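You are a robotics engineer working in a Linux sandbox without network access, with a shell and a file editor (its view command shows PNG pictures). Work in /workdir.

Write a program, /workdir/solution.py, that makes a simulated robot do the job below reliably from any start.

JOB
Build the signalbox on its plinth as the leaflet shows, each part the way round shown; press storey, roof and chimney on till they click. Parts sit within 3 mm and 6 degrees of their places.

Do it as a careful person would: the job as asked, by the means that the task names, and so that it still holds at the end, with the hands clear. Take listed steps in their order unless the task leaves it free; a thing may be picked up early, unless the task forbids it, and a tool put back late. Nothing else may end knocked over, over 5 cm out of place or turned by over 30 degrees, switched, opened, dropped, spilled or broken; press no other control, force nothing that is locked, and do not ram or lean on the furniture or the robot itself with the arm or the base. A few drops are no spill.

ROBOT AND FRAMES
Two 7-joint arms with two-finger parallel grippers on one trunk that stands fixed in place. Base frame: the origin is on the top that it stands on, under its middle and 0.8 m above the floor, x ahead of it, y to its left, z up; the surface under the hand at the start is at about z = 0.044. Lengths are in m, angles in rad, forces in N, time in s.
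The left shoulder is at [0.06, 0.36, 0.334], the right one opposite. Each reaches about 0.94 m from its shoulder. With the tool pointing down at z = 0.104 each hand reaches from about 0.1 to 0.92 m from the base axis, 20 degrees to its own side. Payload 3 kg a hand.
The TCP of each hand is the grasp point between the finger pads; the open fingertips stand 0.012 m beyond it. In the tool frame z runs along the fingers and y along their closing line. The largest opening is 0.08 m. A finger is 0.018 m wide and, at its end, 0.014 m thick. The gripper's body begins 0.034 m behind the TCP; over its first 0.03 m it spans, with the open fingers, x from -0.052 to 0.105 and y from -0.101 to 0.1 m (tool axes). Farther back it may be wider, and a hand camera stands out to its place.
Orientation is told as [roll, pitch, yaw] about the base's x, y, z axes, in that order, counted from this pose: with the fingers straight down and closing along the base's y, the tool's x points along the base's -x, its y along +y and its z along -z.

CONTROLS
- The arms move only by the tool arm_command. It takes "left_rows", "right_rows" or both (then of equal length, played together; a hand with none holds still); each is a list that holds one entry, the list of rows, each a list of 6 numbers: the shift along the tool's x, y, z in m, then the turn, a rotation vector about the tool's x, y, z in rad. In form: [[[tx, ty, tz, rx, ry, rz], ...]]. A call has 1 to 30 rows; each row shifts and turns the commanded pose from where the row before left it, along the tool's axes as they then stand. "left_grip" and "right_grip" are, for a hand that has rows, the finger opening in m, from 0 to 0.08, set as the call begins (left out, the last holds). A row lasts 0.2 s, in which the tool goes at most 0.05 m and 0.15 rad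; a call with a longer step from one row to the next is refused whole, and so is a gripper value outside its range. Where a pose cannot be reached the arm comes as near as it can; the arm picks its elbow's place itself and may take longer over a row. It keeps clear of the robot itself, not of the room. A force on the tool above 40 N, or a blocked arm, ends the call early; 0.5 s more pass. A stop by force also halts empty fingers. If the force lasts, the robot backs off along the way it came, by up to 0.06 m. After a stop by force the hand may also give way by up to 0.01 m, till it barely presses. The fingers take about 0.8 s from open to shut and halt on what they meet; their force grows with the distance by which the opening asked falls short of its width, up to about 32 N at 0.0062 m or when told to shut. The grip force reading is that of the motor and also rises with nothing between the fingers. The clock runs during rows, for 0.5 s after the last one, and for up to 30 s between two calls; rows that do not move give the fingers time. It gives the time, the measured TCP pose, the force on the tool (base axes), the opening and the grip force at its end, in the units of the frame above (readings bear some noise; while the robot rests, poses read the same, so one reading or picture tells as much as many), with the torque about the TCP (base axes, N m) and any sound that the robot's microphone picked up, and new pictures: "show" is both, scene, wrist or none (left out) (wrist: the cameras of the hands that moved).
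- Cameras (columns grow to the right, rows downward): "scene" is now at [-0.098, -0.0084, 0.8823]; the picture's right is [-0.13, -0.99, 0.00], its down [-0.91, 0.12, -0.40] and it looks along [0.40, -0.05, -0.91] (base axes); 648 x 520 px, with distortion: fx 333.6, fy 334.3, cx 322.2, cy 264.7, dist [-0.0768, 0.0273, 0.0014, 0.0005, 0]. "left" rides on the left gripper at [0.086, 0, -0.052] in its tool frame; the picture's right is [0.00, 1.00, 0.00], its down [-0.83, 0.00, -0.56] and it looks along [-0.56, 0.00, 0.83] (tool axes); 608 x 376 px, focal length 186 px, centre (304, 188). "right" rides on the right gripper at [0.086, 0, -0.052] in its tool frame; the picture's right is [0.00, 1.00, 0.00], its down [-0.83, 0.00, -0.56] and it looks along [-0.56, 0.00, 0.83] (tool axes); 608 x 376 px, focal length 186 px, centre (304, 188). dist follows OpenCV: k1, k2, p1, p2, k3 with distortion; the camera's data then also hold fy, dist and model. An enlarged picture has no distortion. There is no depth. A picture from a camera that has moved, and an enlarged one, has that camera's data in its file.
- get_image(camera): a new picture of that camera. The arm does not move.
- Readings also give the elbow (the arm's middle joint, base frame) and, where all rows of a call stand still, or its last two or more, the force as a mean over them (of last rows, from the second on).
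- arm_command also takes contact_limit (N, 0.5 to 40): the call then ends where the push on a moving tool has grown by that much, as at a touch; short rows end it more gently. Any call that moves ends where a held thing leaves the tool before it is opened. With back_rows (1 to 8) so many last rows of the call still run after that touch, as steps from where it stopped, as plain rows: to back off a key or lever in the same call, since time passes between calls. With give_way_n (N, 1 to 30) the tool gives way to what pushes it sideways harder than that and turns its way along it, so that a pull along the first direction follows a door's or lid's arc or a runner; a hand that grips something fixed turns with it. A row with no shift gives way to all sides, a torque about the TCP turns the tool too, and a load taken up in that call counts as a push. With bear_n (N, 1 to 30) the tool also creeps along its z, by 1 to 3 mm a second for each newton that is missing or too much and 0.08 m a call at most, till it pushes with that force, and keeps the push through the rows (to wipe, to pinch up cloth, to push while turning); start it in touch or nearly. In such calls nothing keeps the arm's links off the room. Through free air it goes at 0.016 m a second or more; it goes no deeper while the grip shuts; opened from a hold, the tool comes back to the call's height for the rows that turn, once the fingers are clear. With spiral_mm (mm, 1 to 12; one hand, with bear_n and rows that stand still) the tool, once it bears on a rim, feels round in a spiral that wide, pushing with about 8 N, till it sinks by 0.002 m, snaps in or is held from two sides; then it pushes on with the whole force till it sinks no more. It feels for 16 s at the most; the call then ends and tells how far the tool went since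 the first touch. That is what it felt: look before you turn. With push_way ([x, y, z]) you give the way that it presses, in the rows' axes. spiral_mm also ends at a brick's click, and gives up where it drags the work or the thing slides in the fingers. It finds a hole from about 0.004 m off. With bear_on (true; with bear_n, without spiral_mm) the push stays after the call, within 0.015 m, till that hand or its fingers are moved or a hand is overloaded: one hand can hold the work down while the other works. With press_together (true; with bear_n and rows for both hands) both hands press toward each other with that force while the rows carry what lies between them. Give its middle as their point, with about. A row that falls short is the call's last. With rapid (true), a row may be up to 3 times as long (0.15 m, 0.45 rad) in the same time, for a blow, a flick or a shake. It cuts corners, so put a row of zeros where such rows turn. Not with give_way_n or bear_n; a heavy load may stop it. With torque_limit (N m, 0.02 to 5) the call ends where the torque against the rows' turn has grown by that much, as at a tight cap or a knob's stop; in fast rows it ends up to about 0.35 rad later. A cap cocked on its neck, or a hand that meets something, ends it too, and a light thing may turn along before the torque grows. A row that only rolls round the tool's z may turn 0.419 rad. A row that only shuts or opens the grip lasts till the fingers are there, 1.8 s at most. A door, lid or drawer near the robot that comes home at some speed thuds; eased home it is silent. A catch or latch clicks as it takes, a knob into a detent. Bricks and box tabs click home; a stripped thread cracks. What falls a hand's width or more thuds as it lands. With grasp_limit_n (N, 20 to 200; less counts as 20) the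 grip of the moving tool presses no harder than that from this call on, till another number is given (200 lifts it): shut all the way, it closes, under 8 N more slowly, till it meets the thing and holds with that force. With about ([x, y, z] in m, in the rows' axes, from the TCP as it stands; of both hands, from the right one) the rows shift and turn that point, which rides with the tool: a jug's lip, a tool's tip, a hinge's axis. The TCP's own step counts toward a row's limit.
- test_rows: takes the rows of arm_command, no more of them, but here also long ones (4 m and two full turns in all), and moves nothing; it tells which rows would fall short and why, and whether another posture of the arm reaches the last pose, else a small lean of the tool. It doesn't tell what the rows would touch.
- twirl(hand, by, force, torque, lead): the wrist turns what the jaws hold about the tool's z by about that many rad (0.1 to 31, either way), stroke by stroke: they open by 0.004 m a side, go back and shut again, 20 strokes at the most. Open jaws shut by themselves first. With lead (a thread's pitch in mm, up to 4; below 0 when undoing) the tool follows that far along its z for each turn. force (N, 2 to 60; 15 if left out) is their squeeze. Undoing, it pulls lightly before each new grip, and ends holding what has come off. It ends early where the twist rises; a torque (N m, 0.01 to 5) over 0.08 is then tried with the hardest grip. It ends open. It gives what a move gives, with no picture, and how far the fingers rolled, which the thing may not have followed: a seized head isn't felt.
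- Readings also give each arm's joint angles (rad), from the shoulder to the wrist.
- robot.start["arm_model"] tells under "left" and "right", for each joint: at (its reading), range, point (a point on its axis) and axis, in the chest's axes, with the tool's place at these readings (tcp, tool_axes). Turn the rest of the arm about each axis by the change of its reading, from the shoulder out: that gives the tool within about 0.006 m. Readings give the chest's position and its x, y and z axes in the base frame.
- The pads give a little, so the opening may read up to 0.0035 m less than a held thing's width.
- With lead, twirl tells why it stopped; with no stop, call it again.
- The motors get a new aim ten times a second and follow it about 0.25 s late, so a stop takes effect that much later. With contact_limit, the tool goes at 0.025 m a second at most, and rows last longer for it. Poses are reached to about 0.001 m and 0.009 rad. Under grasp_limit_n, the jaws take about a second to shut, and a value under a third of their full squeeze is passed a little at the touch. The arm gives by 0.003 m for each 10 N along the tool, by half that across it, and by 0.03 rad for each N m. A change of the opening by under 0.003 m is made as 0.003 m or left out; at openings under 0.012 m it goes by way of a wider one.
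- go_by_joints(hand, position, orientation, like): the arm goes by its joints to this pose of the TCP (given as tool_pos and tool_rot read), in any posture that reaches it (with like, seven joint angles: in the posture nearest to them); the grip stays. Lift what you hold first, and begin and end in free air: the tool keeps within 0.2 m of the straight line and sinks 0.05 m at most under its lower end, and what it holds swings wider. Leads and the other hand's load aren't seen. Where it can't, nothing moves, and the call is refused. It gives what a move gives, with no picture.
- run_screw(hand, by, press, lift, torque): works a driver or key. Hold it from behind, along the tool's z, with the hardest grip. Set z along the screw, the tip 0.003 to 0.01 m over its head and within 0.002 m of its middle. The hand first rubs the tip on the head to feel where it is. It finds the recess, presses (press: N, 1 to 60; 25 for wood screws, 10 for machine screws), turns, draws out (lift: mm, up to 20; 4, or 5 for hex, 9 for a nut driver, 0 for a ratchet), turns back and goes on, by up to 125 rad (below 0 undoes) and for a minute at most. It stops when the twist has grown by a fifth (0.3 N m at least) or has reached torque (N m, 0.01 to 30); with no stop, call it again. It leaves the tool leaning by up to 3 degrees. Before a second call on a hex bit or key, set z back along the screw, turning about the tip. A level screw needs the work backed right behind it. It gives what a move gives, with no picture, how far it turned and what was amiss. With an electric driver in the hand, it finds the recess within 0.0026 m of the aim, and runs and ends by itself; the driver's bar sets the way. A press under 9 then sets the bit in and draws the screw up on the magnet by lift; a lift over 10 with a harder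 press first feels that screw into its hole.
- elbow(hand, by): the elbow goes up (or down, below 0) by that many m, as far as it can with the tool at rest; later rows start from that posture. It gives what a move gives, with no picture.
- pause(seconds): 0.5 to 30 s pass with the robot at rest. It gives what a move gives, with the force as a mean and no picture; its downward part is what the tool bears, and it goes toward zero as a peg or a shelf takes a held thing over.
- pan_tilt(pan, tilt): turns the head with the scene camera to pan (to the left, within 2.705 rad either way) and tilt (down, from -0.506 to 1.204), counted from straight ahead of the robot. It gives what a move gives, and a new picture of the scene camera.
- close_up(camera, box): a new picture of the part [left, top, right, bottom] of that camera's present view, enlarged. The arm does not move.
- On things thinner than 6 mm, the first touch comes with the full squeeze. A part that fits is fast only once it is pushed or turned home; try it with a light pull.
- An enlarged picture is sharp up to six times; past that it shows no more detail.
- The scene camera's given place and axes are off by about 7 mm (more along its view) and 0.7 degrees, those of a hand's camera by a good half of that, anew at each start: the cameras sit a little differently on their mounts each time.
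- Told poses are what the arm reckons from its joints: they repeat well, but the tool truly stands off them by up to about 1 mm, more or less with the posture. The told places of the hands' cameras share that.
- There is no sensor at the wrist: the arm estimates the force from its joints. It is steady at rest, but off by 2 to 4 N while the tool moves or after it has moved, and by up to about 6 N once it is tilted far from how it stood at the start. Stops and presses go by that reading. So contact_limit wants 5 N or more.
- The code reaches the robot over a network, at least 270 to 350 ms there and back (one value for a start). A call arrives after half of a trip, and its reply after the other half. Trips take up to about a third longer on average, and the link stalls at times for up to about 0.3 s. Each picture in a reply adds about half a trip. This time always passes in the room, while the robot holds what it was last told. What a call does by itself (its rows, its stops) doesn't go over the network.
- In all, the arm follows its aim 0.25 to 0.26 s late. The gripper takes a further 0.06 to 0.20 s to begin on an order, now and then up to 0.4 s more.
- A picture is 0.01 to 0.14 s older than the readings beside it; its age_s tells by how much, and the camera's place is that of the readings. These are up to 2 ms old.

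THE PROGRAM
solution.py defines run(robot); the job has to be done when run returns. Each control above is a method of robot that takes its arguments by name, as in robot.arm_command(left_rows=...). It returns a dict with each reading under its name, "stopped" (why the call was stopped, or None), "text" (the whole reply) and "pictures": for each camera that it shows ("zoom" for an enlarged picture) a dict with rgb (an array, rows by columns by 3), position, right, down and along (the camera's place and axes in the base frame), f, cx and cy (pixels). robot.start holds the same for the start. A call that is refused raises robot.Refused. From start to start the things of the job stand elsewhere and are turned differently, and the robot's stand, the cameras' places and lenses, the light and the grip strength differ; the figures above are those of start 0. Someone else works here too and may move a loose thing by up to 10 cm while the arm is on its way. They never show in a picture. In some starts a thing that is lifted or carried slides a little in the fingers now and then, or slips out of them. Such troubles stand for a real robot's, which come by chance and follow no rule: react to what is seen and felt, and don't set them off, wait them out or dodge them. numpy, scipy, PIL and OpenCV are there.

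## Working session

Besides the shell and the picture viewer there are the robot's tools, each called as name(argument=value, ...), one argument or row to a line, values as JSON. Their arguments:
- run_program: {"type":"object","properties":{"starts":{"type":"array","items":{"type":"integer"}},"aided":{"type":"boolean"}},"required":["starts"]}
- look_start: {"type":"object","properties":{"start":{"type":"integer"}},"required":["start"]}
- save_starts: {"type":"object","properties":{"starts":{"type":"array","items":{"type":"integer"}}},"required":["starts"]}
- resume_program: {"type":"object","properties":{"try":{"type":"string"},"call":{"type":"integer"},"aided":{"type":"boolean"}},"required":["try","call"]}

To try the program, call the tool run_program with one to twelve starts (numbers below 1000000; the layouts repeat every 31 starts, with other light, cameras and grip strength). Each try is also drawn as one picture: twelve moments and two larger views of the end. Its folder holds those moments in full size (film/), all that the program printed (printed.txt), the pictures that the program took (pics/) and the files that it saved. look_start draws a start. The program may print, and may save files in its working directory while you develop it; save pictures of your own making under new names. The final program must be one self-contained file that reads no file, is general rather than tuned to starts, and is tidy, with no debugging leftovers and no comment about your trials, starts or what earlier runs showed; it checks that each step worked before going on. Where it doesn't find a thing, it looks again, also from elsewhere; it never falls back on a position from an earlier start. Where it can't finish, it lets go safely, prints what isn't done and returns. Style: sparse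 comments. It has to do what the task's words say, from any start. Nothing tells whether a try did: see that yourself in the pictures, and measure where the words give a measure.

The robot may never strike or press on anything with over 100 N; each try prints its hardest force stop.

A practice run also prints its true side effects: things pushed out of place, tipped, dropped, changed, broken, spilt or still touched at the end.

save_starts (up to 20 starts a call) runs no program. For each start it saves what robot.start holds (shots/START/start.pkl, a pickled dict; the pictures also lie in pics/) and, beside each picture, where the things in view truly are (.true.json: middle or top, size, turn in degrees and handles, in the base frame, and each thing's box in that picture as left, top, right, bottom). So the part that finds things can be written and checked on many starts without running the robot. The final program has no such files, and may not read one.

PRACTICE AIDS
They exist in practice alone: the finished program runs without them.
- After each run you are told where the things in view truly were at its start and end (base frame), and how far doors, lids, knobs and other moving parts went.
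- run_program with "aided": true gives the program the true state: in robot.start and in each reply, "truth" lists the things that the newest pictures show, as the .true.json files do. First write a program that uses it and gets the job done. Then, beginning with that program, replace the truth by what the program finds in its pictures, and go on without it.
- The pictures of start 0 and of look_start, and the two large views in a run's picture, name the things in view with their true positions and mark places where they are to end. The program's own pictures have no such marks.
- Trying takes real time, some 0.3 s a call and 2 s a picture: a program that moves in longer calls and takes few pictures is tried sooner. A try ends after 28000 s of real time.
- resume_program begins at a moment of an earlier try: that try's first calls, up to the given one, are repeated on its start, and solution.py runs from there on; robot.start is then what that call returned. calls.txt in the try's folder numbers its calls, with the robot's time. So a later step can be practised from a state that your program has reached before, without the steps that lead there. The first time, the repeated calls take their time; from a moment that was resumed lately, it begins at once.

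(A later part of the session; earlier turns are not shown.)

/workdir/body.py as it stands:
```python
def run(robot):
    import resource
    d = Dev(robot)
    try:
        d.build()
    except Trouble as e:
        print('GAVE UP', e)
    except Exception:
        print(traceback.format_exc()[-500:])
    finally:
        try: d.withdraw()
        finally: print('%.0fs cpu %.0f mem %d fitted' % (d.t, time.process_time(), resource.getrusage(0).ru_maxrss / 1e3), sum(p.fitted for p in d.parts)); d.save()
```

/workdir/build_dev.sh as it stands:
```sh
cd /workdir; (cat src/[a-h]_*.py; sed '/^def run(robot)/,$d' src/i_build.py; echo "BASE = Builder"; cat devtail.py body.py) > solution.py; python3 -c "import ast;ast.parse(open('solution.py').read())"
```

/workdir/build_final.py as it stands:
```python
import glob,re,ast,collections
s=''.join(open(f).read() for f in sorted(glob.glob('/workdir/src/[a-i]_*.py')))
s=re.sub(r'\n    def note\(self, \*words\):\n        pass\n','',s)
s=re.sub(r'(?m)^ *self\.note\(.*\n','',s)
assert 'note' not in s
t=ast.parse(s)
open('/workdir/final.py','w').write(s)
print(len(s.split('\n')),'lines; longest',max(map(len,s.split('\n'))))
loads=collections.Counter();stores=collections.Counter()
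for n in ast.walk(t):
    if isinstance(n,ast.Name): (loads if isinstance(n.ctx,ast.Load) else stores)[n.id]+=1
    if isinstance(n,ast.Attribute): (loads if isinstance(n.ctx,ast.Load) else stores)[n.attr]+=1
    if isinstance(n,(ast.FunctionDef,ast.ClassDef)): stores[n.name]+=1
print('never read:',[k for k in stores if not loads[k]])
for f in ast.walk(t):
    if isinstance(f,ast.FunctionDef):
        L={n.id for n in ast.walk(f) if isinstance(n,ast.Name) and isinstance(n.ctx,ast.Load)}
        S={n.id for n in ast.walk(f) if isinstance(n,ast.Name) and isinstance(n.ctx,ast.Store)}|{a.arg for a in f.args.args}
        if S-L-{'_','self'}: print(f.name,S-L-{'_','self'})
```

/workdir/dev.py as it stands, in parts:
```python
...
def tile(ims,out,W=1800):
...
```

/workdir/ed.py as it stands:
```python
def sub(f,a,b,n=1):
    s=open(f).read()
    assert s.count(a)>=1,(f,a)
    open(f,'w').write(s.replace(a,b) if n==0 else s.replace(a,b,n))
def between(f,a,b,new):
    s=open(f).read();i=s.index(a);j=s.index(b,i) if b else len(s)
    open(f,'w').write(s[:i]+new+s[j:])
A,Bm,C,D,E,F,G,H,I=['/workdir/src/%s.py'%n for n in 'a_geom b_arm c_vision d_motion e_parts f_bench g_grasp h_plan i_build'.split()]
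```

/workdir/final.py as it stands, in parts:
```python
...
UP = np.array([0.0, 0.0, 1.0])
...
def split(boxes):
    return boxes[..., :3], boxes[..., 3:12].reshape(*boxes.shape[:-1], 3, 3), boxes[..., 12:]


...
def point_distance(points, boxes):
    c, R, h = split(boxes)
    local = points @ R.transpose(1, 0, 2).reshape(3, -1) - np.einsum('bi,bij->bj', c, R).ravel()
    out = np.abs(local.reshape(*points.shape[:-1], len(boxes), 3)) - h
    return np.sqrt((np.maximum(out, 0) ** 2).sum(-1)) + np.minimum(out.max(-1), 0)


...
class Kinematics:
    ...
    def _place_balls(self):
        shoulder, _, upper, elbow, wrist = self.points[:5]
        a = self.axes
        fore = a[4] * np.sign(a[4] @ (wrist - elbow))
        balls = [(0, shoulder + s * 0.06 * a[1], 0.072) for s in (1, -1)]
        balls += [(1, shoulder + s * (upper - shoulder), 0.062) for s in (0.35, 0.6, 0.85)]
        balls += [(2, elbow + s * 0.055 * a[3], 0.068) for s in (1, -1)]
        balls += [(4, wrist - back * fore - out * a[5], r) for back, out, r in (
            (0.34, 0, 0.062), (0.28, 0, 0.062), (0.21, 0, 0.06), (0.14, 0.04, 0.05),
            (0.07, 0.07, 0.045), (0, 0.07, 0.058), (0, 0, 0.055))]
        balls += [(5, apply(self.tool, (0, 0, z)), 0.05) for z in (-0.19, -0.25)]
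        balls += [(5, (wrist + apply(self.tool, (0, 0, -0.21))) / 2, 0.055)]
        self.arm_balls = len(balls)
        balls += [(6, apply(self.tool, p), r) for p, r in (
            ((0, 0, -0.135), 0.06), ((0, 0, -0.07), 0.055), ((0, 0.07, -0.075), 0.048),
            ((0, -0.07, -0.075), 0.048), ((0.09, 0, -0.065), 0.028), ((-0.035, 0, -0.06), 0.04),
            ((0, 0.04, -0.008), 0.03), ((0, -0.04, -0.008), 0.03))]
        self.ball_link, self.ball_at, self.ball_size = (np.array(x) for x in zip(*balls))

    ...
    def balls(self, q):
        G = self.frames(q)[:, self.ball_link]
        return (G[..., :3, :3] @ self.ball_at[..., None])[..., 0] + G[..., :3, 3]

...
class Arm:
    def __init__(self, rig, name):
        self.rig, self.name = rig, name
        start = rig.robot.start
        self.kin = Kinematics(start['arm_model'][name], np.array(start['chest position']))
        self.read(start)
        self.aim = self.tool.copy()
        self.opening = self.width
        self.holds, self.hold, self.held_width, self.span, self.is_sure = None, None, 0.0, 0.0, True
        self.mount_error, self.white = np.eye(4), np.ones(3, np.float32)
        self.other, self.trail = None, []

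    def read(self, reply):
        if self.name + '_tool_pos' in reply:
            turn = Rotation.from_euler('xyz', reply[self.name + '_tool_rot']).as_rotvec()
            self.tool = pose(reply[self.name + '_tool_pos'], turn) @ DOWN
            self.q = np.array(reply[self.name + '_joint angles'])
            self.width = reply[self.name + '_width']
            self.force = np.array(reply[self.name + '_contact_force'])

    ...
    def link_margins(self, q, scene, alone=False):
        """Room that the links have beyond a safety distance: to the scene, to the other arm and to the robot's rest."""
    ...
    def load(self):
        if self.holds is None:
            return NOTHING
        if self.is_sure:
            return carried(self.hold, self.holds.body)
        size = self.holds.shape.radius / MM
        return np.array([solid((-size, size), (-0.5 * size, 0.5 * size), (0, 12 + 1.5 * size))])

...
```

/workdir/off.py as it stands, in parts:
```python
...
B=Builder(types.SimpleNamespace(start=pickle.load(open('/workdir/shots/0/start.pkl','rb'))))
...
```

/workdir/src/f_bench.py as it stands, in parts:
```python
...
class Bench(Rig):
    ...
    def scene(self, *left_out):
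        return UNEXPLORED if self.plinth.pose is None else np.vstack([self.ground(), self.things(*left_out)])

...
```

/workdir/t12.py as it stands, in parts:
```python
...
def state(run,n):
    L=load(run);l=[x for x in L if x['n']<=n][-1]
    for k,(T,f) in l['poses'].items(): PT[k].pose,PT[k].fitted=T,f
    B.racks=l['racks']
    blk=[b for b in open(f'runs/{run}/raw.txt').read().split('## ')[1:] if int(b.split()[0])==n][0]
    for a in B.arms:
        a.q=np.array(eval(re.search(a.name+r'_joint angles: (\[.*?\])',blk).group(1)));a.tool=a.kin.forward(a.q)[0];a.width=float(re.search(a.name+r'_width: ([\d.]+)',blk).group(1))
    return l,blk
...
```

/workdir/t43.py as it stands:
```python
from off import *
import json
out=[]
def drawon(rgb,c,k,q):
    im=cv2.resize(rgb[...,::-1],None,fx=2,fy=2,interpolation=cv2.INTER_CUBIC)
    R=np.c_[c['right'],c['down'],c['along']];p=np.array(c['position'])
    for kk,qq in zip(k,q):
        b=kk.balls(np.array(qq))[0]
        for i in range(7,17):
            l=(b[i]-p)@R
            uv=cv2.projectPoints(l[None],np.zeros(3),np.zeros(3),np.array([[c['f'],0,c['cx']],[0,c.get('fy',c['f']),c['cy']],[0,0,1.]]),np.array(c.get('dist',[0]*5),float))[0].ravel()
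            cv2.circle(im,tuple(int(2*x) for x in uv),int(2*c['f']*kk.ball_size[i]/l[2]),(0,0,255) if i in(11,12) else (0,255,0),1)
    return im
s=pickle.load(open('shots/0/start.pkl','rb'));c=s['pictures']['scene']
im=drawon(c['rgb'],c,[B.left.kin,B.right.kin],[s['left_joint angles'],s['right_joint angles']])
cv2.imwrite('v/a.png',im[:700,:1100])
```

View /workdir/v/a.png

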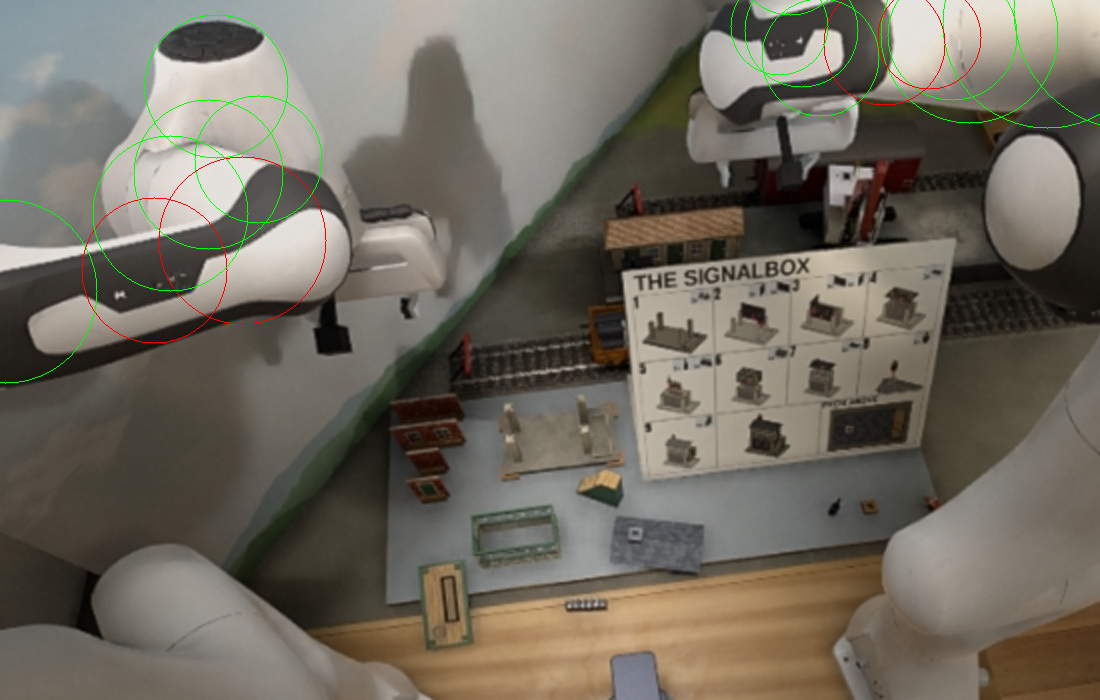

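```bash
cd /workdir; ls runs/034_start264/pics | tail -5; cat >> t43.py <<'E'
fs=sorted(glob.glob('runs/034_start264/pics/*scene.png'))[-2:];ims=[]
for f in fs:
    c=json.load(open(f[:-4]+'.json'));c=c.get('camera',c) if isinstance(c.get('camera'),dict) else c
    rgb=cv2.imread(f)[...,::-1]
    im=drawon(rgb,c,[B.right.kin],[[-0.668, 0.384, 0.78, 2.782, 1.97, -0.227, -2.176]]);ims.append(im)
cv2.imwrite('v/a.png',cv2.resize(np.hstack([ims[0][260:720,380:880],ims[1][440:900,300:800]]),None,fx=1.5,fy=1.5,interpolation=cv2.INTER_CUBIC))
E
python3 t43.py
```

```text
621_zoom.png
629_scene.json
629_scene.png
630_scene.json
630_scene.png
```

View /workdir/v/a.png

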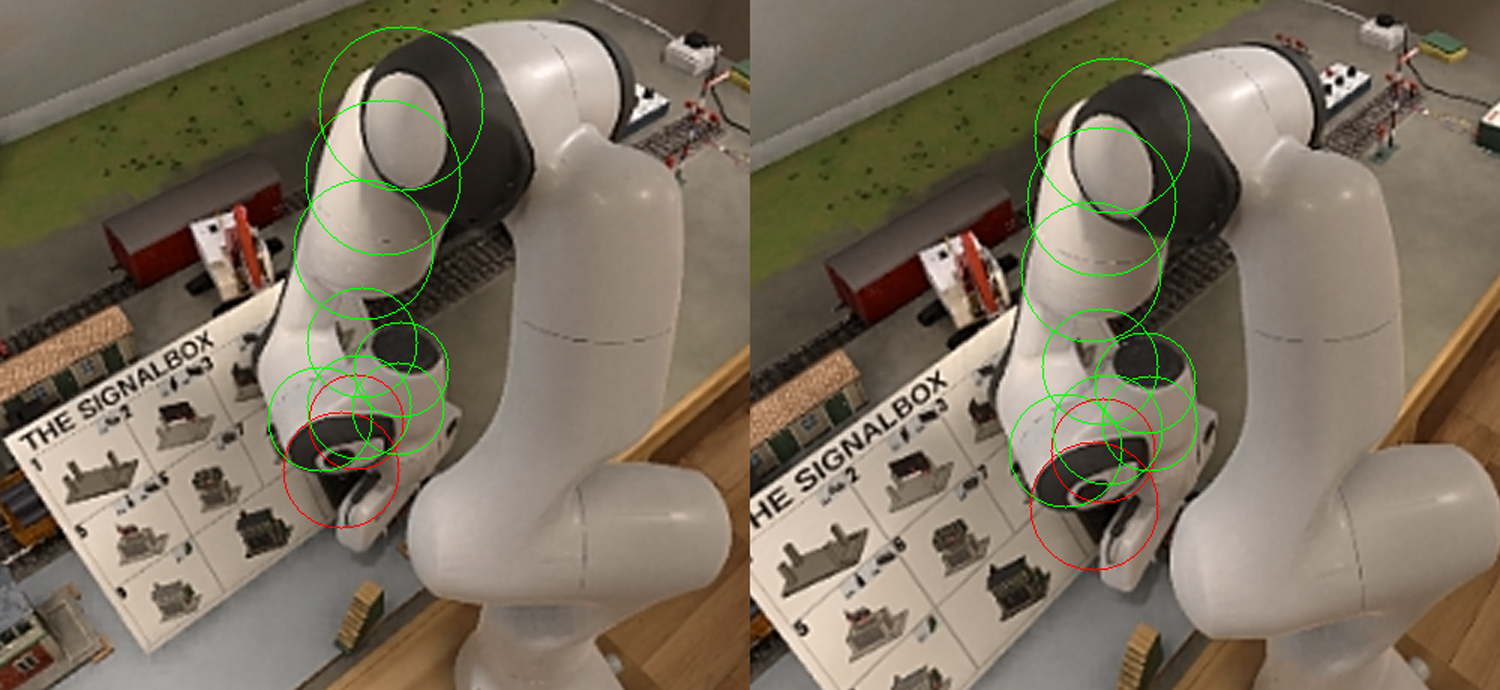

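```bash
cd /workdir; cat > t44.py <<'E'
from off import *
import json
print(np.round(B.left.kin.axes,2),B.left.kin.zero)
exec(open('t43.py').read().split("s=pickle")[0])
ims=[]
for st in sorted(glob.glob('shots/*/start.pkl'))[:40]:
    s=pickle.load(open(st,'rb'));c=s['pictures']['scene']
    ks=[Kinematics(s['arm_model'][h],np.array(s['chest position'])) for h in('left','right')];qs=[s['left_joint angles'],s['right_joint angles']]
    R=np.c_[c['right'],c['down'],c['along']];p=np.array(c['position'])
    for h,k,q in zip('LR',ks,qs):
        l=(k.balls(np.array(q))[0][11]-p)@R;uv=l[:2]/l[2]*c['f']+(c['cx'],c['cy'])
        if 70<uv[0]<570 and 60<uv[1]<450 and sum(x[0]==h for x in ims)<4:
            im=drawon(c['rgb'],c,[k],[q]);u,v=(2*uv).astype(int);im=np.pad(im,((200,200),(200,200),(0,0)))[v+30:v+370,u+10:u+390].copy()
            cv2.putText(im,h+' '+st.split('/')[1],(5,20),0,0.7,(0,255,255),2);ims.append((h,im))
ims.sort(key=lambda x:x[0]);print(len(ims));tile([x[1] for x in ims],'v/a.png',1530)
E
python3 t44.py
```

```text
[[ 0.    0.   -1.  ]
 [ 0.76  0.65  0.  ]
 [ 0.36 -0.42 -0.83]
 [ 0.41  0.87 -0.26]
 [-0.76  0.49  0.42]
 [ 0.54  0.84 -0.  ]
 [-0.    0.    1.  ]] [ 0.857 -0.584 -0.484  2.555 -0.287  1.131  0.569]
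8
```

View /workdir/v/a.png

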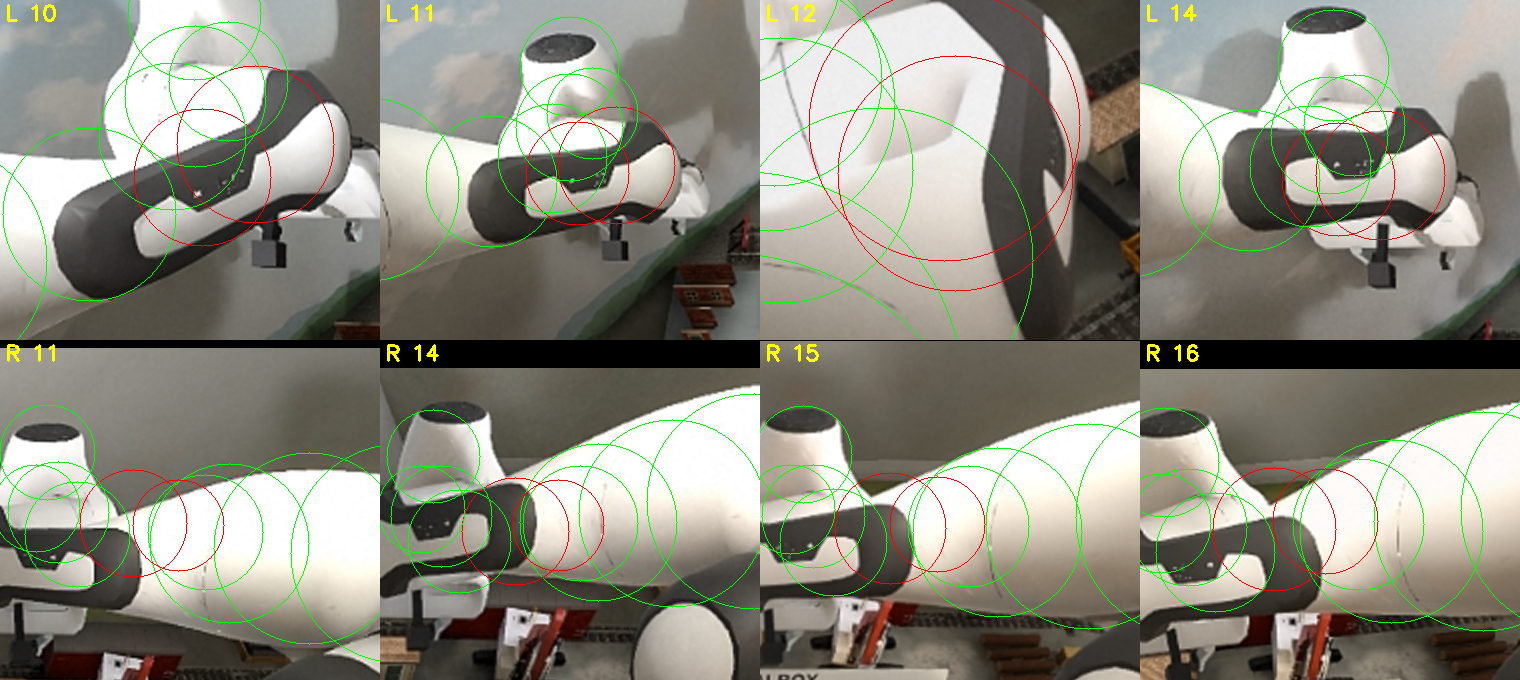

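```bash
cd /workdir; python3 - <<'E'
from ed import *
sub(Bm,"""        balls = [(0, shoulder + s""","""        bulge = a[5] * np.sign(a[0] @ UP)  # the two forearms are mirror images
        balls = [(0, shoulder + s""")
sub(Bm,"wrist - back * fore - out * a[5], r)","wrist - back * fore + out * bulge, r)")
E
cat > t45.py <<'E'
from t12 import *
for run,n in [('023_start110',426),('030_start234',460),('033_start264',566),('035_start310',469),('035_start316',607),('035_start316',609)]:
    l,blk=state(run,n);a=B.right
    balls=a.kin.balls(a.q)[0];S=B.scene(*B.parts);s=a.kin.ball_size;D=point_distance(balls,S)-s[:,None];D[:4]=9;D[17:]=9
    i,j=np.unravel_index(D.argmin(),D.shape);print(run,n,a.link_margins(a.q,B.scene()),i,j,round(D.min(),3))
E
python3 t45.py
(OMP_NUM_THREADS=1 python3 t4.py "range(0,16)" > t4a.txt 2>&1 &) ; OMP_NUM_THREADS=1 timeout 560 python3 t4.py "range(16,31)" > t4b.txt 2>&1; wc -l t4a.txt t4b.txt
```

```text
023_start110 426 [[-0.04   0.475  0.014]] 12 5 -0.032
030_start234 460 [[-0.041  0.476  0.016]] 12 5 -0.033
033_start264 566 [[-0.027  0.493  0.047]] 12 5 -0.019
035_start310 469 [[-0.023  0.493  0.032]] 12 5 -0.015
035_start316 607 [[-0.011  0.27   0.076]] 12 2 -0.003
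035_start316 609 [[-0.011  0.276  0.075]] 12 2 -0.003
  10 t4a.txt
  10 t4b.txt
  20 total
```

```bash
cd /workdir; OMP_NUM_THREADS=1 timeout 560 python3 t4.py "range(26,31)" >> t4b.txt 2>&1; sleep 45; wc -l t4a.txt t4b.txt; cat t4a.txt t4b.txt | python3 -c "
import sys,re
for l in sys.stdin:
    n,r=l.split(' ',1);P=r.strip().split('|')
    odd=[re.sub(r' \[\d+s\]','',p) for p in P if '**' in p or 'drag' in p or '{' in p or re.search(r'[LR]0\.0',p) or not re.search(r'>se',p)]
    print(n,odd)
"
```

```text
  16 t4a.txt
  15 t4b.txt
  31 total
0 ['stair L0.077>st R0.27>seF']
1 ['lever dragr[11. 59.]top L0.29>se', 'stair L0.083>st L0.27>se']
2 []
3 ['floor L0.0068F>se']
4 ['chimn R0.034F>se']
5 ['lever L0.084>se']
6 ['store L0.078>m+@0.20>se', 'chimn L0.038>st R0.33>se', 'stair R0.098>m(0.9m)+@0.30>seF']
7 []
8 ['stair L0.017>st R0.14>m+F@0.30>se']
9 []
10 ['chimn L0.03>st L0.34>se']
11 []
12 ['chimn L0.07>st R0.31>seF', 'stair L0.073>st L0.27>seF']
13 []
14 ['lever L0.086>se']
15 ['lever L0.011k6>m+@0.20>se', 'chimn R0.014F>se(1.0m)', 'stair dragl[-1. 60.]top R0.26>se']
16 ['chimn R0.038F>st R0.35>se']
17 ['chimn R0.018k8F>st(2.5m) L0.34>se']
18 ['chimn R0.076F>se']
19 ['chimn R0.0065k9F>se']
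20 ['stair L0.053>st L0.27>seF']
21 []
22 ['chimn R0.067F>se(2.1m)']
23 ['chimn L0.049>st R0.33>se']
24 ['lever L0.071>se']
25 ['lever dragl[ 12. -27.]top L0.043>se', 'chimn L0.049>st L0.34>se']
26 ['chimn R0.035F>st R0.35>se']
27 ['lever R0.039F>se(0.8m)', 'chimn R0.031F>se']
28 ['floor {store R0.89>se} R0.16>se']
29 ['chimn R0.02F>mF+@0.30>se']
30 ['lever dragr[  2. 100.]top R0.033F>mF+F@0.20>se']
```

```bash
cd /workdir; python3 build_final.py; sh build_dev.sh
```

```text
2529 lines; longest 120
never read: ['_']
push {'row'}
```

run_program(
  starts=[325,327,329,337,339,320],
)

```text
start 325: the program ran to its end; ended at 1610 s after 736 calls; force stops 0; side effects: none; picture: runs/036_start325/film.png
truly, at the start (base frame, m): long blind wall middle [0.497, 0.26, 0.044], turned -90.0 degrees; short blind wall middle [0.407, 0.26, 0.044], turned -90.0 degrees; door wall middle [0.362, 0.26, 0.044], turned -90.0 degrees; window wall middle [0.452, 0.26, 0.044], turned -90.0 degrees; plank floor middle [0.256, 0.289, 0.023], turned 25.0 degrees; lever frame middle [0.171, -0.189, 0.006], turned -63.0 degrees; black model heater middle [0.279, -0.459, 0.036], turned 18.0 degrees; green staircase middle [0.184, -0.302, 0.032], turned -179.0 degrees; glazed storey middle [0.163, 0.106, 0.036], turned 24.0 degrees; slate roof middle [0.232, -0.058, 0.031], turned 124.0 degrees; brick chimney middle [0.258, -0.389, 0.022], turned 22.0 degrees; stick push rod middle [0.655, -0.417, 0.261], turned to 0.0 degrees (shut 0.0, open 80.0); digger stick middle [0.629, -0.412, 0.229], turned to -0.0 degrees (shut 0.0, open 28.0); servo horn middle [0.626, -0.425, 0.238], turned to -0.0 degrees (shut 0.0, open 80.0); stick servo horn middle [0.661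, -0.42, 0.237], turned to -0.0 degrees (shut 0.0, open 80.0); servo push rod middle [0.612, -0.422, 0.214], turned to 0.0 degrees (shut 0.0, open 80.0)
truly, at the end (base frame, m): long blind wall middle [0.456, 0.08, 0.054], turned -90.0 degrees; short blind wall middle [0.43, 0.028, 0.054], turned -180.0 degrees; door wall middle [0.43, 0.133, 0.054], turned 1.0 degrees; window wall middle [0.404, 0.08, 0.054], turned -90.0 degrees; plank floor middle [0.43, 0.081, 0.088], turned -90.0 degrees; lever frame middle [0.421, 0.075, 0.108], turned 90.0 degrees; black model heater middle [0.44, 0.117, 0.11], turned 18.0 degrees; green staircase middle [0.425, 0.007, 0.056], turned -90.0 degrees; glazed storey middle [0.43, 0.081, 0.116], turned -90.0 degrees; slate roof middle [0.43, 0.081, 0.156], turned -90.0 degrees; brick chimney middle [0.43, 0.111, 0.185], turned 180.0 degrees
truly, parts that move: stick push rod turns from 0 (shut) to 80 (open) degrees: 0 at the start, 0 to 0 on the way, 0 at the end; digger stick turns from 0 (shut) to 28 (open) degrees: -0 at the start, -0 to -0 on the way, -0 at the end; servo horn turns from 0 (shut) to 80 (open) degrees: -0 at the start, -0 to -0 on the way, -0 at the end; stick servo horn turns from 0 (shut) to 80 (open) degrees: -0 at the start, -0 to -0 on the way, -0 at the end; servo push rod turns from 0 (shut) to 80 (open) degrees: 0 at the start, 0 to 0 on the way, 0 at the end; yellow wagon fourth wheelset turns from 0 (shut) to 360 (open) degrees: -0 at the start, -0 to -0 on the way, -0 at the end; bucket link turns from 0 (shut) to 80 (open) degrees: 0 at the start, 0 to 0 on the way, 0 at the end; bucket rocker turns from 0 (shut) to 80 (open) degrees: -0 at the start, -0 to -0 on the way, -0 at the end
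Trying again, since the right arm strays from its way.
Trying again, since the storey slipped out of the fingers.
1610s cpu 303 mem 803 fitted 11

start 327: the program ran to its end; ended at 1511 s after 765 calls; force stops 0; side effects: none; picture: runs/036_start327/film.png
truly, at the start (base frame, m): long blind wall middle [0.447, 0.31, 0.044], turned -90.0 degrees; short blind wall middle [0.357, 0.31, 0.044], turned -90.0 degrees; door wall middle [0.312, 0.31, 0.044], turned -90.0 degrees; window wall middle [0.402, 0.31, 0.044], turned -90.0 degrees; plank floor middle [0.248, 0.36, 0.023], turned 79.0 degrees; lever frame middle [0.253, -0.116, 0.034], turned 128.0 degrees; black model heater middle [0.207, -0.26, 0.036], turned -90.0 degrees; green staircase middle [0.122, -0.011, 0.032], turned -163.0 degrees; glazed storey middle [0.26, 0.169, 0.042], turned -5.0 degrees; slate roof middle [0.115, -0.162, 0.021], turned 81.0 degrees; brick chimney middle [0.262, -0.386, 0.022], turned 54.0 degrees; model yard hut middle [0.641, -0.036, 0.075], turned -90.0 degrees; model goods shed middle [0.705, -0.1, 0.085], turned -90.0 degrees; pipe with the small wire loop middle [0.563, -0.055, 0.071], turned -90.0 degrees; tied bundle of pipes middle [0.527, -0.066, 0.072], turned -90.0 degrees; yellow wagon middle [0.544, -0.072, 0.04], turned -90.0 degrees
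truly, at the end (base frame, m): long blind wall middle [0.406, 0.13, 0.054], turned -90.0 degrees; short blind wall middle [0.379, 0.078, 0.054], turned -180.0 degrees; door wall middle [0.38, 0.182, 0.054], turned 180.0 degrees; window wall middle [0.354, 0.13, 0.054], turned -90.0 degrees; plank floor middle [0.38, 0.13, 0.088], turned -90.0 degrees; lever frame middle [0.371, 0.124, 0.108], turned 90.0 degrees; black model heater middle [0.391, 0.166, 0.11], turned -82.0 degrees; green staircase middle [0.375, 0.056, 0.056], turned -90.0 degrees; glazed storey middle [0.38, 0.13, 0.116], turned -90.0 degrees; slate roof middle [0.38, 0.13, 0.157], turned -90.0 degrees; brick chimney middle [0.38, 0.16, 0.185], turned 0.0 degrees
truly, parts that move: yellow wagon fourth wheelset turns from 0 (shut) to 360 (open) degrees: -0 at the start, -0 to -0 on the way, -0 at the end; digger stick turns from 0 (shut) to 28 (open) degrees: -0 at the start, -0 to -0 on the way, -0 at the end; servo push rod turns from 0 (shut) to 80 (open) degrees: 0 at the start, 0 to 0 on the way, 0 at the end; bucket rocker turns from 0 (shut) to 80 (open) degrees: -0 at the start, -0 to -0 on the way, -0 at the end; lifting hook turns from 0 (shut) to 70 (open) degrees: -0 at the start, -0 to -0 on the way, -0 at the end; digger coupler turns from 0 (shut) to 22 (open) degrees: -0 at the start, -0 to -0 on the way, -0 at the end; yellow wagon coupling loop turns from 0 (shut) to 50 (open) degrees: -0 at the start, -0 to -0 on the way, -0 at the end; red wagon fourth wheelset turns from 0 (shut) to 360 (open) degrees: 0 at the start, 0 to 0 on the way, 0 at the end
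Trying again, since the storey is no longer where it was.
1511s cpu 215 mem 905 fitted 11

start 329: the program ran to its end; ended at 1236 s after 621 calls; force stops 0; side effects: none; picture: runs/036_start329/film.png
truly, at the start (base frame, m): long blind wall middle [0.497, 0.26, 0.044], turned -90.0 degrees; short blind wall middle [0.407, 0.26, 0.044], turned -90.0 degrees; door wall middle [0.362, 0.26, 0.044], turned -90.0 degrees; window wall middle [0.452, 0.26, 0.044], turned -90.0 degrees; plank floor middle [0.231, 0.288, 0.023], turned 42.0 degrees; lever frame middle [0.163, 0.045, 0.02], turned 29.0 degrees; black model heater middle [0.257, -0.31, 0.036], turned -90.0 degrees; green staircase middle [0.215, -0.255, 0.046], turned -114.0 degrees; glazed storey middle [0.3, 0.151, 0.042], turned -137.0 degrees; slate roof middle [0.26, -0.094, 0.031], turned -175.0 degrees; brick chimney middle [0.233, -0.356, 0.022], turned 100.0 degrees; stick push rod middle [0.655, -0.417, 0.261], turned to 0.0 degrees (shut 0.0, open 80.0); digger stick middle [0.629, -0.412, 0.229], turned to -0.0 degrees (shut 0.0, open 28.0); stick servo horn middle [0.661, -0.42, 0.237], turned to -0.0 degrees (shut 0.0, open 80.0); servo horn middle [0.626, -0.425, 0.238], turned to -0.0 degrees (shut 0.0, open 80.0); servo push rod middle [0.612, -0.422, 0.214], turned to 0.0 degrees (shut 0.0, open 80.0)
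truly, at the end (base frame, m): long blind wall middle [0.456, 0.08, 0.054], turned -90.0 degrees; short blind wall middle [0.43, 0.029, 0.054], turned -180.0 degrees; door wall middle [0.43, 0.133, 0.054], turned 0.0 degrees; window wall middle [0.403, 0.08, 0.054], turned -90.0 degrees; plank floor middle [0.429, 0.081, 0.088], turned -90.0 degrees; lever frame middle [0.42, 0.075, 0.108], turned 90.0 degrees; black model heater middle [0.44, 0.117, 0.11], turned -39.0 degrees; green staircase middle [0.425, 0.007, 0.056], turned -90.0 degrees; glazed storey middle [0.429, 0.081, 0.116], turned -90.0 degrees; slate roof middle [0.429, 0.081, 0.157], turned -90.0 degrees; brick chimney middle [0.429, 0.111, 0.185], turned 178.0 degrees
truly, parts that move: stick push rod turns from 0 (shut) to 80 (open) degrees: 0 at the start, 0 to 0 on the way, 0 at the end; digger stick turns from 0 (shut) to 28 (open) degrees: -0 at the start, -0 to -0 on the way, -0 at the end; stick servo horn turns from 0 (shut) to 80 (open) degrees: -0 at the start, -0 to -0 on the way, -0 at the end; servo horn turns from 0 (shut) to 80 (open) degrees: -0 at the start, -0 to -0 on the way, -0 at the end; servo push rod turns from 0 (shut) to 80 (open) degrees: 0 at the start, 0 to 0 on the way, 0 at the end; yellow wagon fourth wheelset turns from 0 (shut) to 360 (open) degrees: -0 at the start, -0 to -0 on the way, -0 at the end; bucket link turns from 0 (shut) to 80 (open) degrees: 0 at the start, 0 to 0 on the way, 0 at the end; bucket rocker turns from 0 (shut) to 80 (open) degrees: -0 at the start, -0 to -0 on the way, -0 at the end
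Trying again, since the heater is no longer where it was.
1235s cpu 176 mem 800 fitted 11

start 337: the program ran to its end; ended at 1301 s after 628 calls; force stops 0; side effects: none; picture: runs/036_start337/film.png
truly, at the start (base frame, m): long blind wall middle [0.497, 0.26, 0.044], turned -90.0 degrees; short blind wall middle [0.407, 0.26, 0.044], turned -90.0 degrees; door wall middle [0.362, 0.26, 0.044], turned -90.0 degrees; window wall middle [0.452, 0.26, 0.044], turned -90.0 degrees; plank floor middle [0.266, 0.311, 0.023], turned 82.0 degrees; lever frame middle [0.186, -0.196, 0.027], turned 166.0 degrees; black model heater middle [0.257, -0.31, 0.036], turned -90.0 degrees; green staircase middle [0.179, -0.16, 0.039], turned 89.0 degrees; glazed storey middle [0.222, 0.108, 0.042], turned -96.0 degrees; slate roof middle [0.261, -0.067, 0.031], turned 171.0 degrees; brick chimney middle [0.263, -0.397, 0.022], turned -177.0 degrees; stick push rod middle [0.655, -0.417, 0.261], turned to 0.0 degrees (shut 0.0, open 80.0); digger stick middle [0.629, -0.412, 0.229], turned to -0.0 degrees (shut 0.0, open 28.0); stick servo horn middle [0.661, -0.42, 0.237], turned to -0.0 degrees (shut 0.0, open 80.0); servo horn middle [0.626, -0.425, 0.238], turned to -0.0 degrees (shut 0.0, open 80.0); servo push rod middle [0.612, -0.422, 0.214], turned to 0.0 degrees (shut 0.0, open 80.0)
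truly, at the end (base frame, m): long blind wall middle [0.456, 0.08, 0.054], turned -90.0 degrees; short blind wall middle [0.43, 0.028, 0.054], turned 180.0 degrees; door wall middle [0.43, 0.132, 0.054], turned 0.0 degrees; window wall middle [0.403, 0.08, 0.054], turned -90.0 degrees; plank floor middle [0.429, 0.081, 0.088], turned -90.0 degrees; lever frame middle [0.421, 0.075, 0.108], turned -90.0 degrees; black model heater middle [0.441, 0.117, 0.11], turned -90.0 degrees; green staircase middle [0.425, 0.007, 0.056], turned -90.0 degrees; glazed storey middle [0.429, 0.081, 0.116], turned -90.0 degrees; slate roof middle [0.429, 0.081, 0.156], turned -90.0 degrees; brick chimney middle [0.429, 0.111, 0.185], turned -180.0 degrees
truly, parts that move: stick push rod turns from 0 (shut) to 80 (open) degrees: 0 at the start, 0 to 0 on the way, 0 at the end; digger stick turns from 0 (shut) to 28 (open) degrees: -0 at the start, -0 to -0 on the way, -0 at the end; stick servo horn turns from 0 (shut) to 80 (open) degrees: -0 at the start, -0 to -0 on the way, -0 at the end; servo horn turns from 0 (shut) to 80 (open) degrees: -0 at the start, -0 to -0 on the way, -0 at the end; servo push rod turns from 0 (shut) to 80 (open) degrees: 0 at the start, 0 to 0 on the way, 0 at the end; yellow wagon fourth wheelset turns from 0 (shut) to 360 (open) degrees: -0 at the start, -0 to -0 on the way, -0 at the end; bucket link turns from 0 (shut) to 80 (open) degrees: 0 at the start, 0 to 0 on the way, 0 at the end; bucket rocker turns from 0 (shut) to 80 (open) degrees: -0 at the start, -0 to -0 on the way, -0 at the end
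1301s cpu 160 mem 778 fitted 11

start 339: the program ran to its end; ended at 1622 s after 848 calls; force stops 0; side effects: none; picture: runs/036_start339/film.png
truly, at the start (base frame, m): long blind wall middle [0.497, 0.26, 0.044], turned -90.0 degrees; short blind wall middle [0.407, 0.26, 0.044], turned -90.0 degrees; door wall middle [0.362, 0.26, 0.044], turned -90.0 degrees; window wall middle [0.452, 0.26, 0.044], turned -90.0 degrees; plank floor middle [0.268, 0.167, 0.023], turned 91.0 degrees; lever frame middle [0.258, -0.196, 0.034], turned -179.0 degrees; black model heater middle [0.247, -0.464, 0.036], turned -9.0 degrees; green staircase middle [0.182, -0.269, 0.04], turned 85.0 degrees; glazed storey middle [0.173, 0.046, 0.028], turned -89.0 degrees; slate roof middle [0.235, -0.079, 0.031], turned 168.0 degrees; brick chimney middle [0.233, -0.341, 0.022], turned -118.0 degrees; digger stick middle [0.629, -0.412, 0.229], turned to -0.0 degrees (shut 0.0, open 28.0); stick push rod middle [0.655, -0.417, 0.261], turned to 0.0 degrees (shut 0.0, open 80.0); servo push rod middle [0.612, -0.422, 0.214], turned to 0.0 degrees (shut 0.0, open 80.0); bucket rocker middle [0.603, -0.405, 0.184], turned to -0.0 degrees (shut 0.0, open 80.0); leaflet middle [0.44, -0.257, 0.147], turned -90.0 degrees
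truly, at the end (base frame, m): long blind wall middle [0.456, 0.08, 0.054], turned -90.0 degrees; short blind wall middle [0.43, 0.028, 0.054], turned -180.0 degrees; door wall middle [0.43, 0.131, 0.054], turned 0.0 degrees; window wall middle [0.404, 0.08, 0.054], turned 90.0 degrees; plank floor middle [0.43, 0.08, 0.088], turned -90.0 degrees; lever frame middle [0.421, 0.074, 0.108], turned -90.0 degrees; black model heater middle [0.441, 0.116, 0.11], turned -101.0 degrees; green staircase middle [0.425, 0.006, 0.056], turned -90.0 degrees; glazed storey middle [0.43, 0.08, 0.116], turned -90.0 degrees; slate roof middle [0.43, 0.08, 0.157], turned -90.0 degrees; brick chimney middle [0.43, 0.11, 0.185], turned 91.0 degrees
truly, parts that move: digger stick turns from 0 (shut) to 28 (open) degrees: -0 at the start, -0 to -0 on the way, -0 at the end; stick push rod turns from 0 (shut) to 80 (open) degrees: 0 at the start, 0 to 0 on the way, 0 at the end; servo push rod turns from 0 (shut) to 80 (open) degrees: 0 at the start, 0 to 0 on the way, 0 at the end; bucket rocker turns from 0 (shut) to 80 (open) degrees: -0 at the start, -0 to -0 on the way, -0 at the end; yellow wagon fourth wheelset turns from 0 (shut) to 360 (open) degrees: -0 at the start, -0 to -0 on the way, -0 at the end; bucket link turns from 0 (shut) to 80 (open) degrees: 0 at the start, 0 to 0 on the way, 0 at the end; yellow wagon third wheelset turns from 0 (shut) to 360 (open) degrees: -0 at the start, -0 to -0 on the way, -0 at the end; digger coupler turns from 0 (shut) to 22 (open) degrees: -0 at the start, -0 to -0 on the way, -0 at the end
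Trying again, since the window wall slipped out of the fingers.
Trying again, since the door wall slipped out of the fingers.
Trying again, since the fingers did not close on the door wall.
Trying again, since the chimney slipped out of the fingers.
Trying again, since the left arm strays from its way.
1622s cpu 224 mem 826 fitted 11

start 320: the program ran to its end; ended at 1348 s after 674 calls; force stops 0; side effects: none; picture: runs/036_start320/film.png
truly, at the start (base frame, m): long blind wall middle [0.447, 0.31, 0.044], turned -90.0 degrees; short blind wall middle [0.357, 0.31, 0.044], turned -90.0 degrees; door wall middle [0.312, 0.31, 0.044], turned -90.0 degrees; window wall middle [0.402, 0.31, 0.044], turned -90.0 degrees; plank floor middle [0.246, 0.365, 0.023], turned -113.0 degrees; lever frame middle [0.249, -0.106, 0.034], turned -47.0 degrees; black model heater middle [0.207, -0.26, 0.036], turned -90.0 degrees; green staircase middle [0.1, 0.058, 0.032], turned -38.0 degrees; glazed storey middle [0.239, 0.163, 0.042], turned 122.0 degrees; slate roof middle [0.219, 0.002, 0.031], turned -90.0 degrees; brick chimney middle [0.258, -0.29, 0.022], turned 89.0 degrees; tied bundle of pipes middle [0.527, -0.067, 0.072], turned -90.0 degrees; pipe with the small wire loop middle [0.563, -0.055, 0.071], turned -90.0 degrees; model yard hut middle [0.641, -0.036, 0.075], turned -90.0 degrees; yellow wagon middle [0.544, -0.072, 0.04], turned -90.0 degrees; model goods shed middle [0.705, -0.101, 0.085], turned -90.0 degrees
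truly, at the end (base frame, m): long blind wall middle [0.406, 0.129, 0.054], turned -90.0 degrees; short blind wall middle [0.379, 0.077, 0.054], turned 180.0 degrees; door wall middle [0.38, 0.181, 0.054], turned 0.0 degrees; window wall middle [0.354, 0.13, 0.054], turned -90.0 degrees; plank floor middle [0.38, 0.129, 0.088], turned -90.0 degrees; lever frame middle [0.371, 0.123, 0.108], turned -90.0 degrees; green staircase middle [0.375, 0.056, 0.056], turned -90.0 degrees; glazed storey middle [0.38, 0.129, 0.116], turned -90.0 degrees; slate roof middle [0.38, 0.129, 0.156], turned -90.0 degrees; brick chimney middle [0.38, 0.159, 0.185], turned 0.0 degrees
truly, parts that move: yellow wagon fourth wheelset turns from 0 (shut) to 360 (open) degrees: -0 at the start, -0 to -0 on the way, -0 at the end; stick push rod turns from 0 (shut) to 80 (open) degrees: 0 at the start, 0 to 0 on the way, 0 at the end; digger stick turns from 0 (shut) to 28 (open) degrees: -0 at the start, -0 to -0 on the way, -0 at the end; bucket link turns from 0 (shut) to 80 (open) degrees: 0 at the start, 0 to 0 on the way, 0 at the end; servo push rod turns from 0 (shut) to 80 (open) degrees: 0 at the start, 0 to 0 on the way, 0 at the end; bucket rocker turns from 0 (shut) to 80 (open) degrees: -0 at the start, -0 to -0 on the way, -0 at the end; stick servo horn turns from 0 (shut) to 80 (open) degrees: -0 at the start, -0 to -0 on the way, -0 at the end; yellow wagon coupling loop turns from 0 (shut) to 50 (open) degrees: -0 at the start, -0 to -0 on the way, -0 at the end
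1347s cpu 226 mem 912 fitted 11
```

```bash
cd /workdir && ls runs | tail -12 && grep -c leant runs/036_*/raw.txt; grep -n "strays" runs/036_*/printed.txt runs/036_*/notes.txt | head -20
```

```text
035_start310
035_start312
035_start314
035_start315
035_start316
035_start317
036_start320
036_start325
036_start327
036_start329
036_start337
036_start339
runs/036_start320/raw.txt:0
runs/036_start325/raw.txt:0
runs/036_start327/raw.txt:0
runs/036_start329/raw.txt:0
runs/036_start337/raw.txt:0
runs/036_start339/raw.txt:0
runs/036_start325/printed.txt:1:Trying again, since the right arm strays from its way.
runs/036_start339/printed.txt:5:Trying again, since the left arm strays from its way.
runs/036_start325/notes.txt:153:[362 829s p88] TROUBLE the right arm strays from its way
runs/036_start339/notes.txt:280:[775 1491s p161] TROUBLE the left arm strays from its way
```

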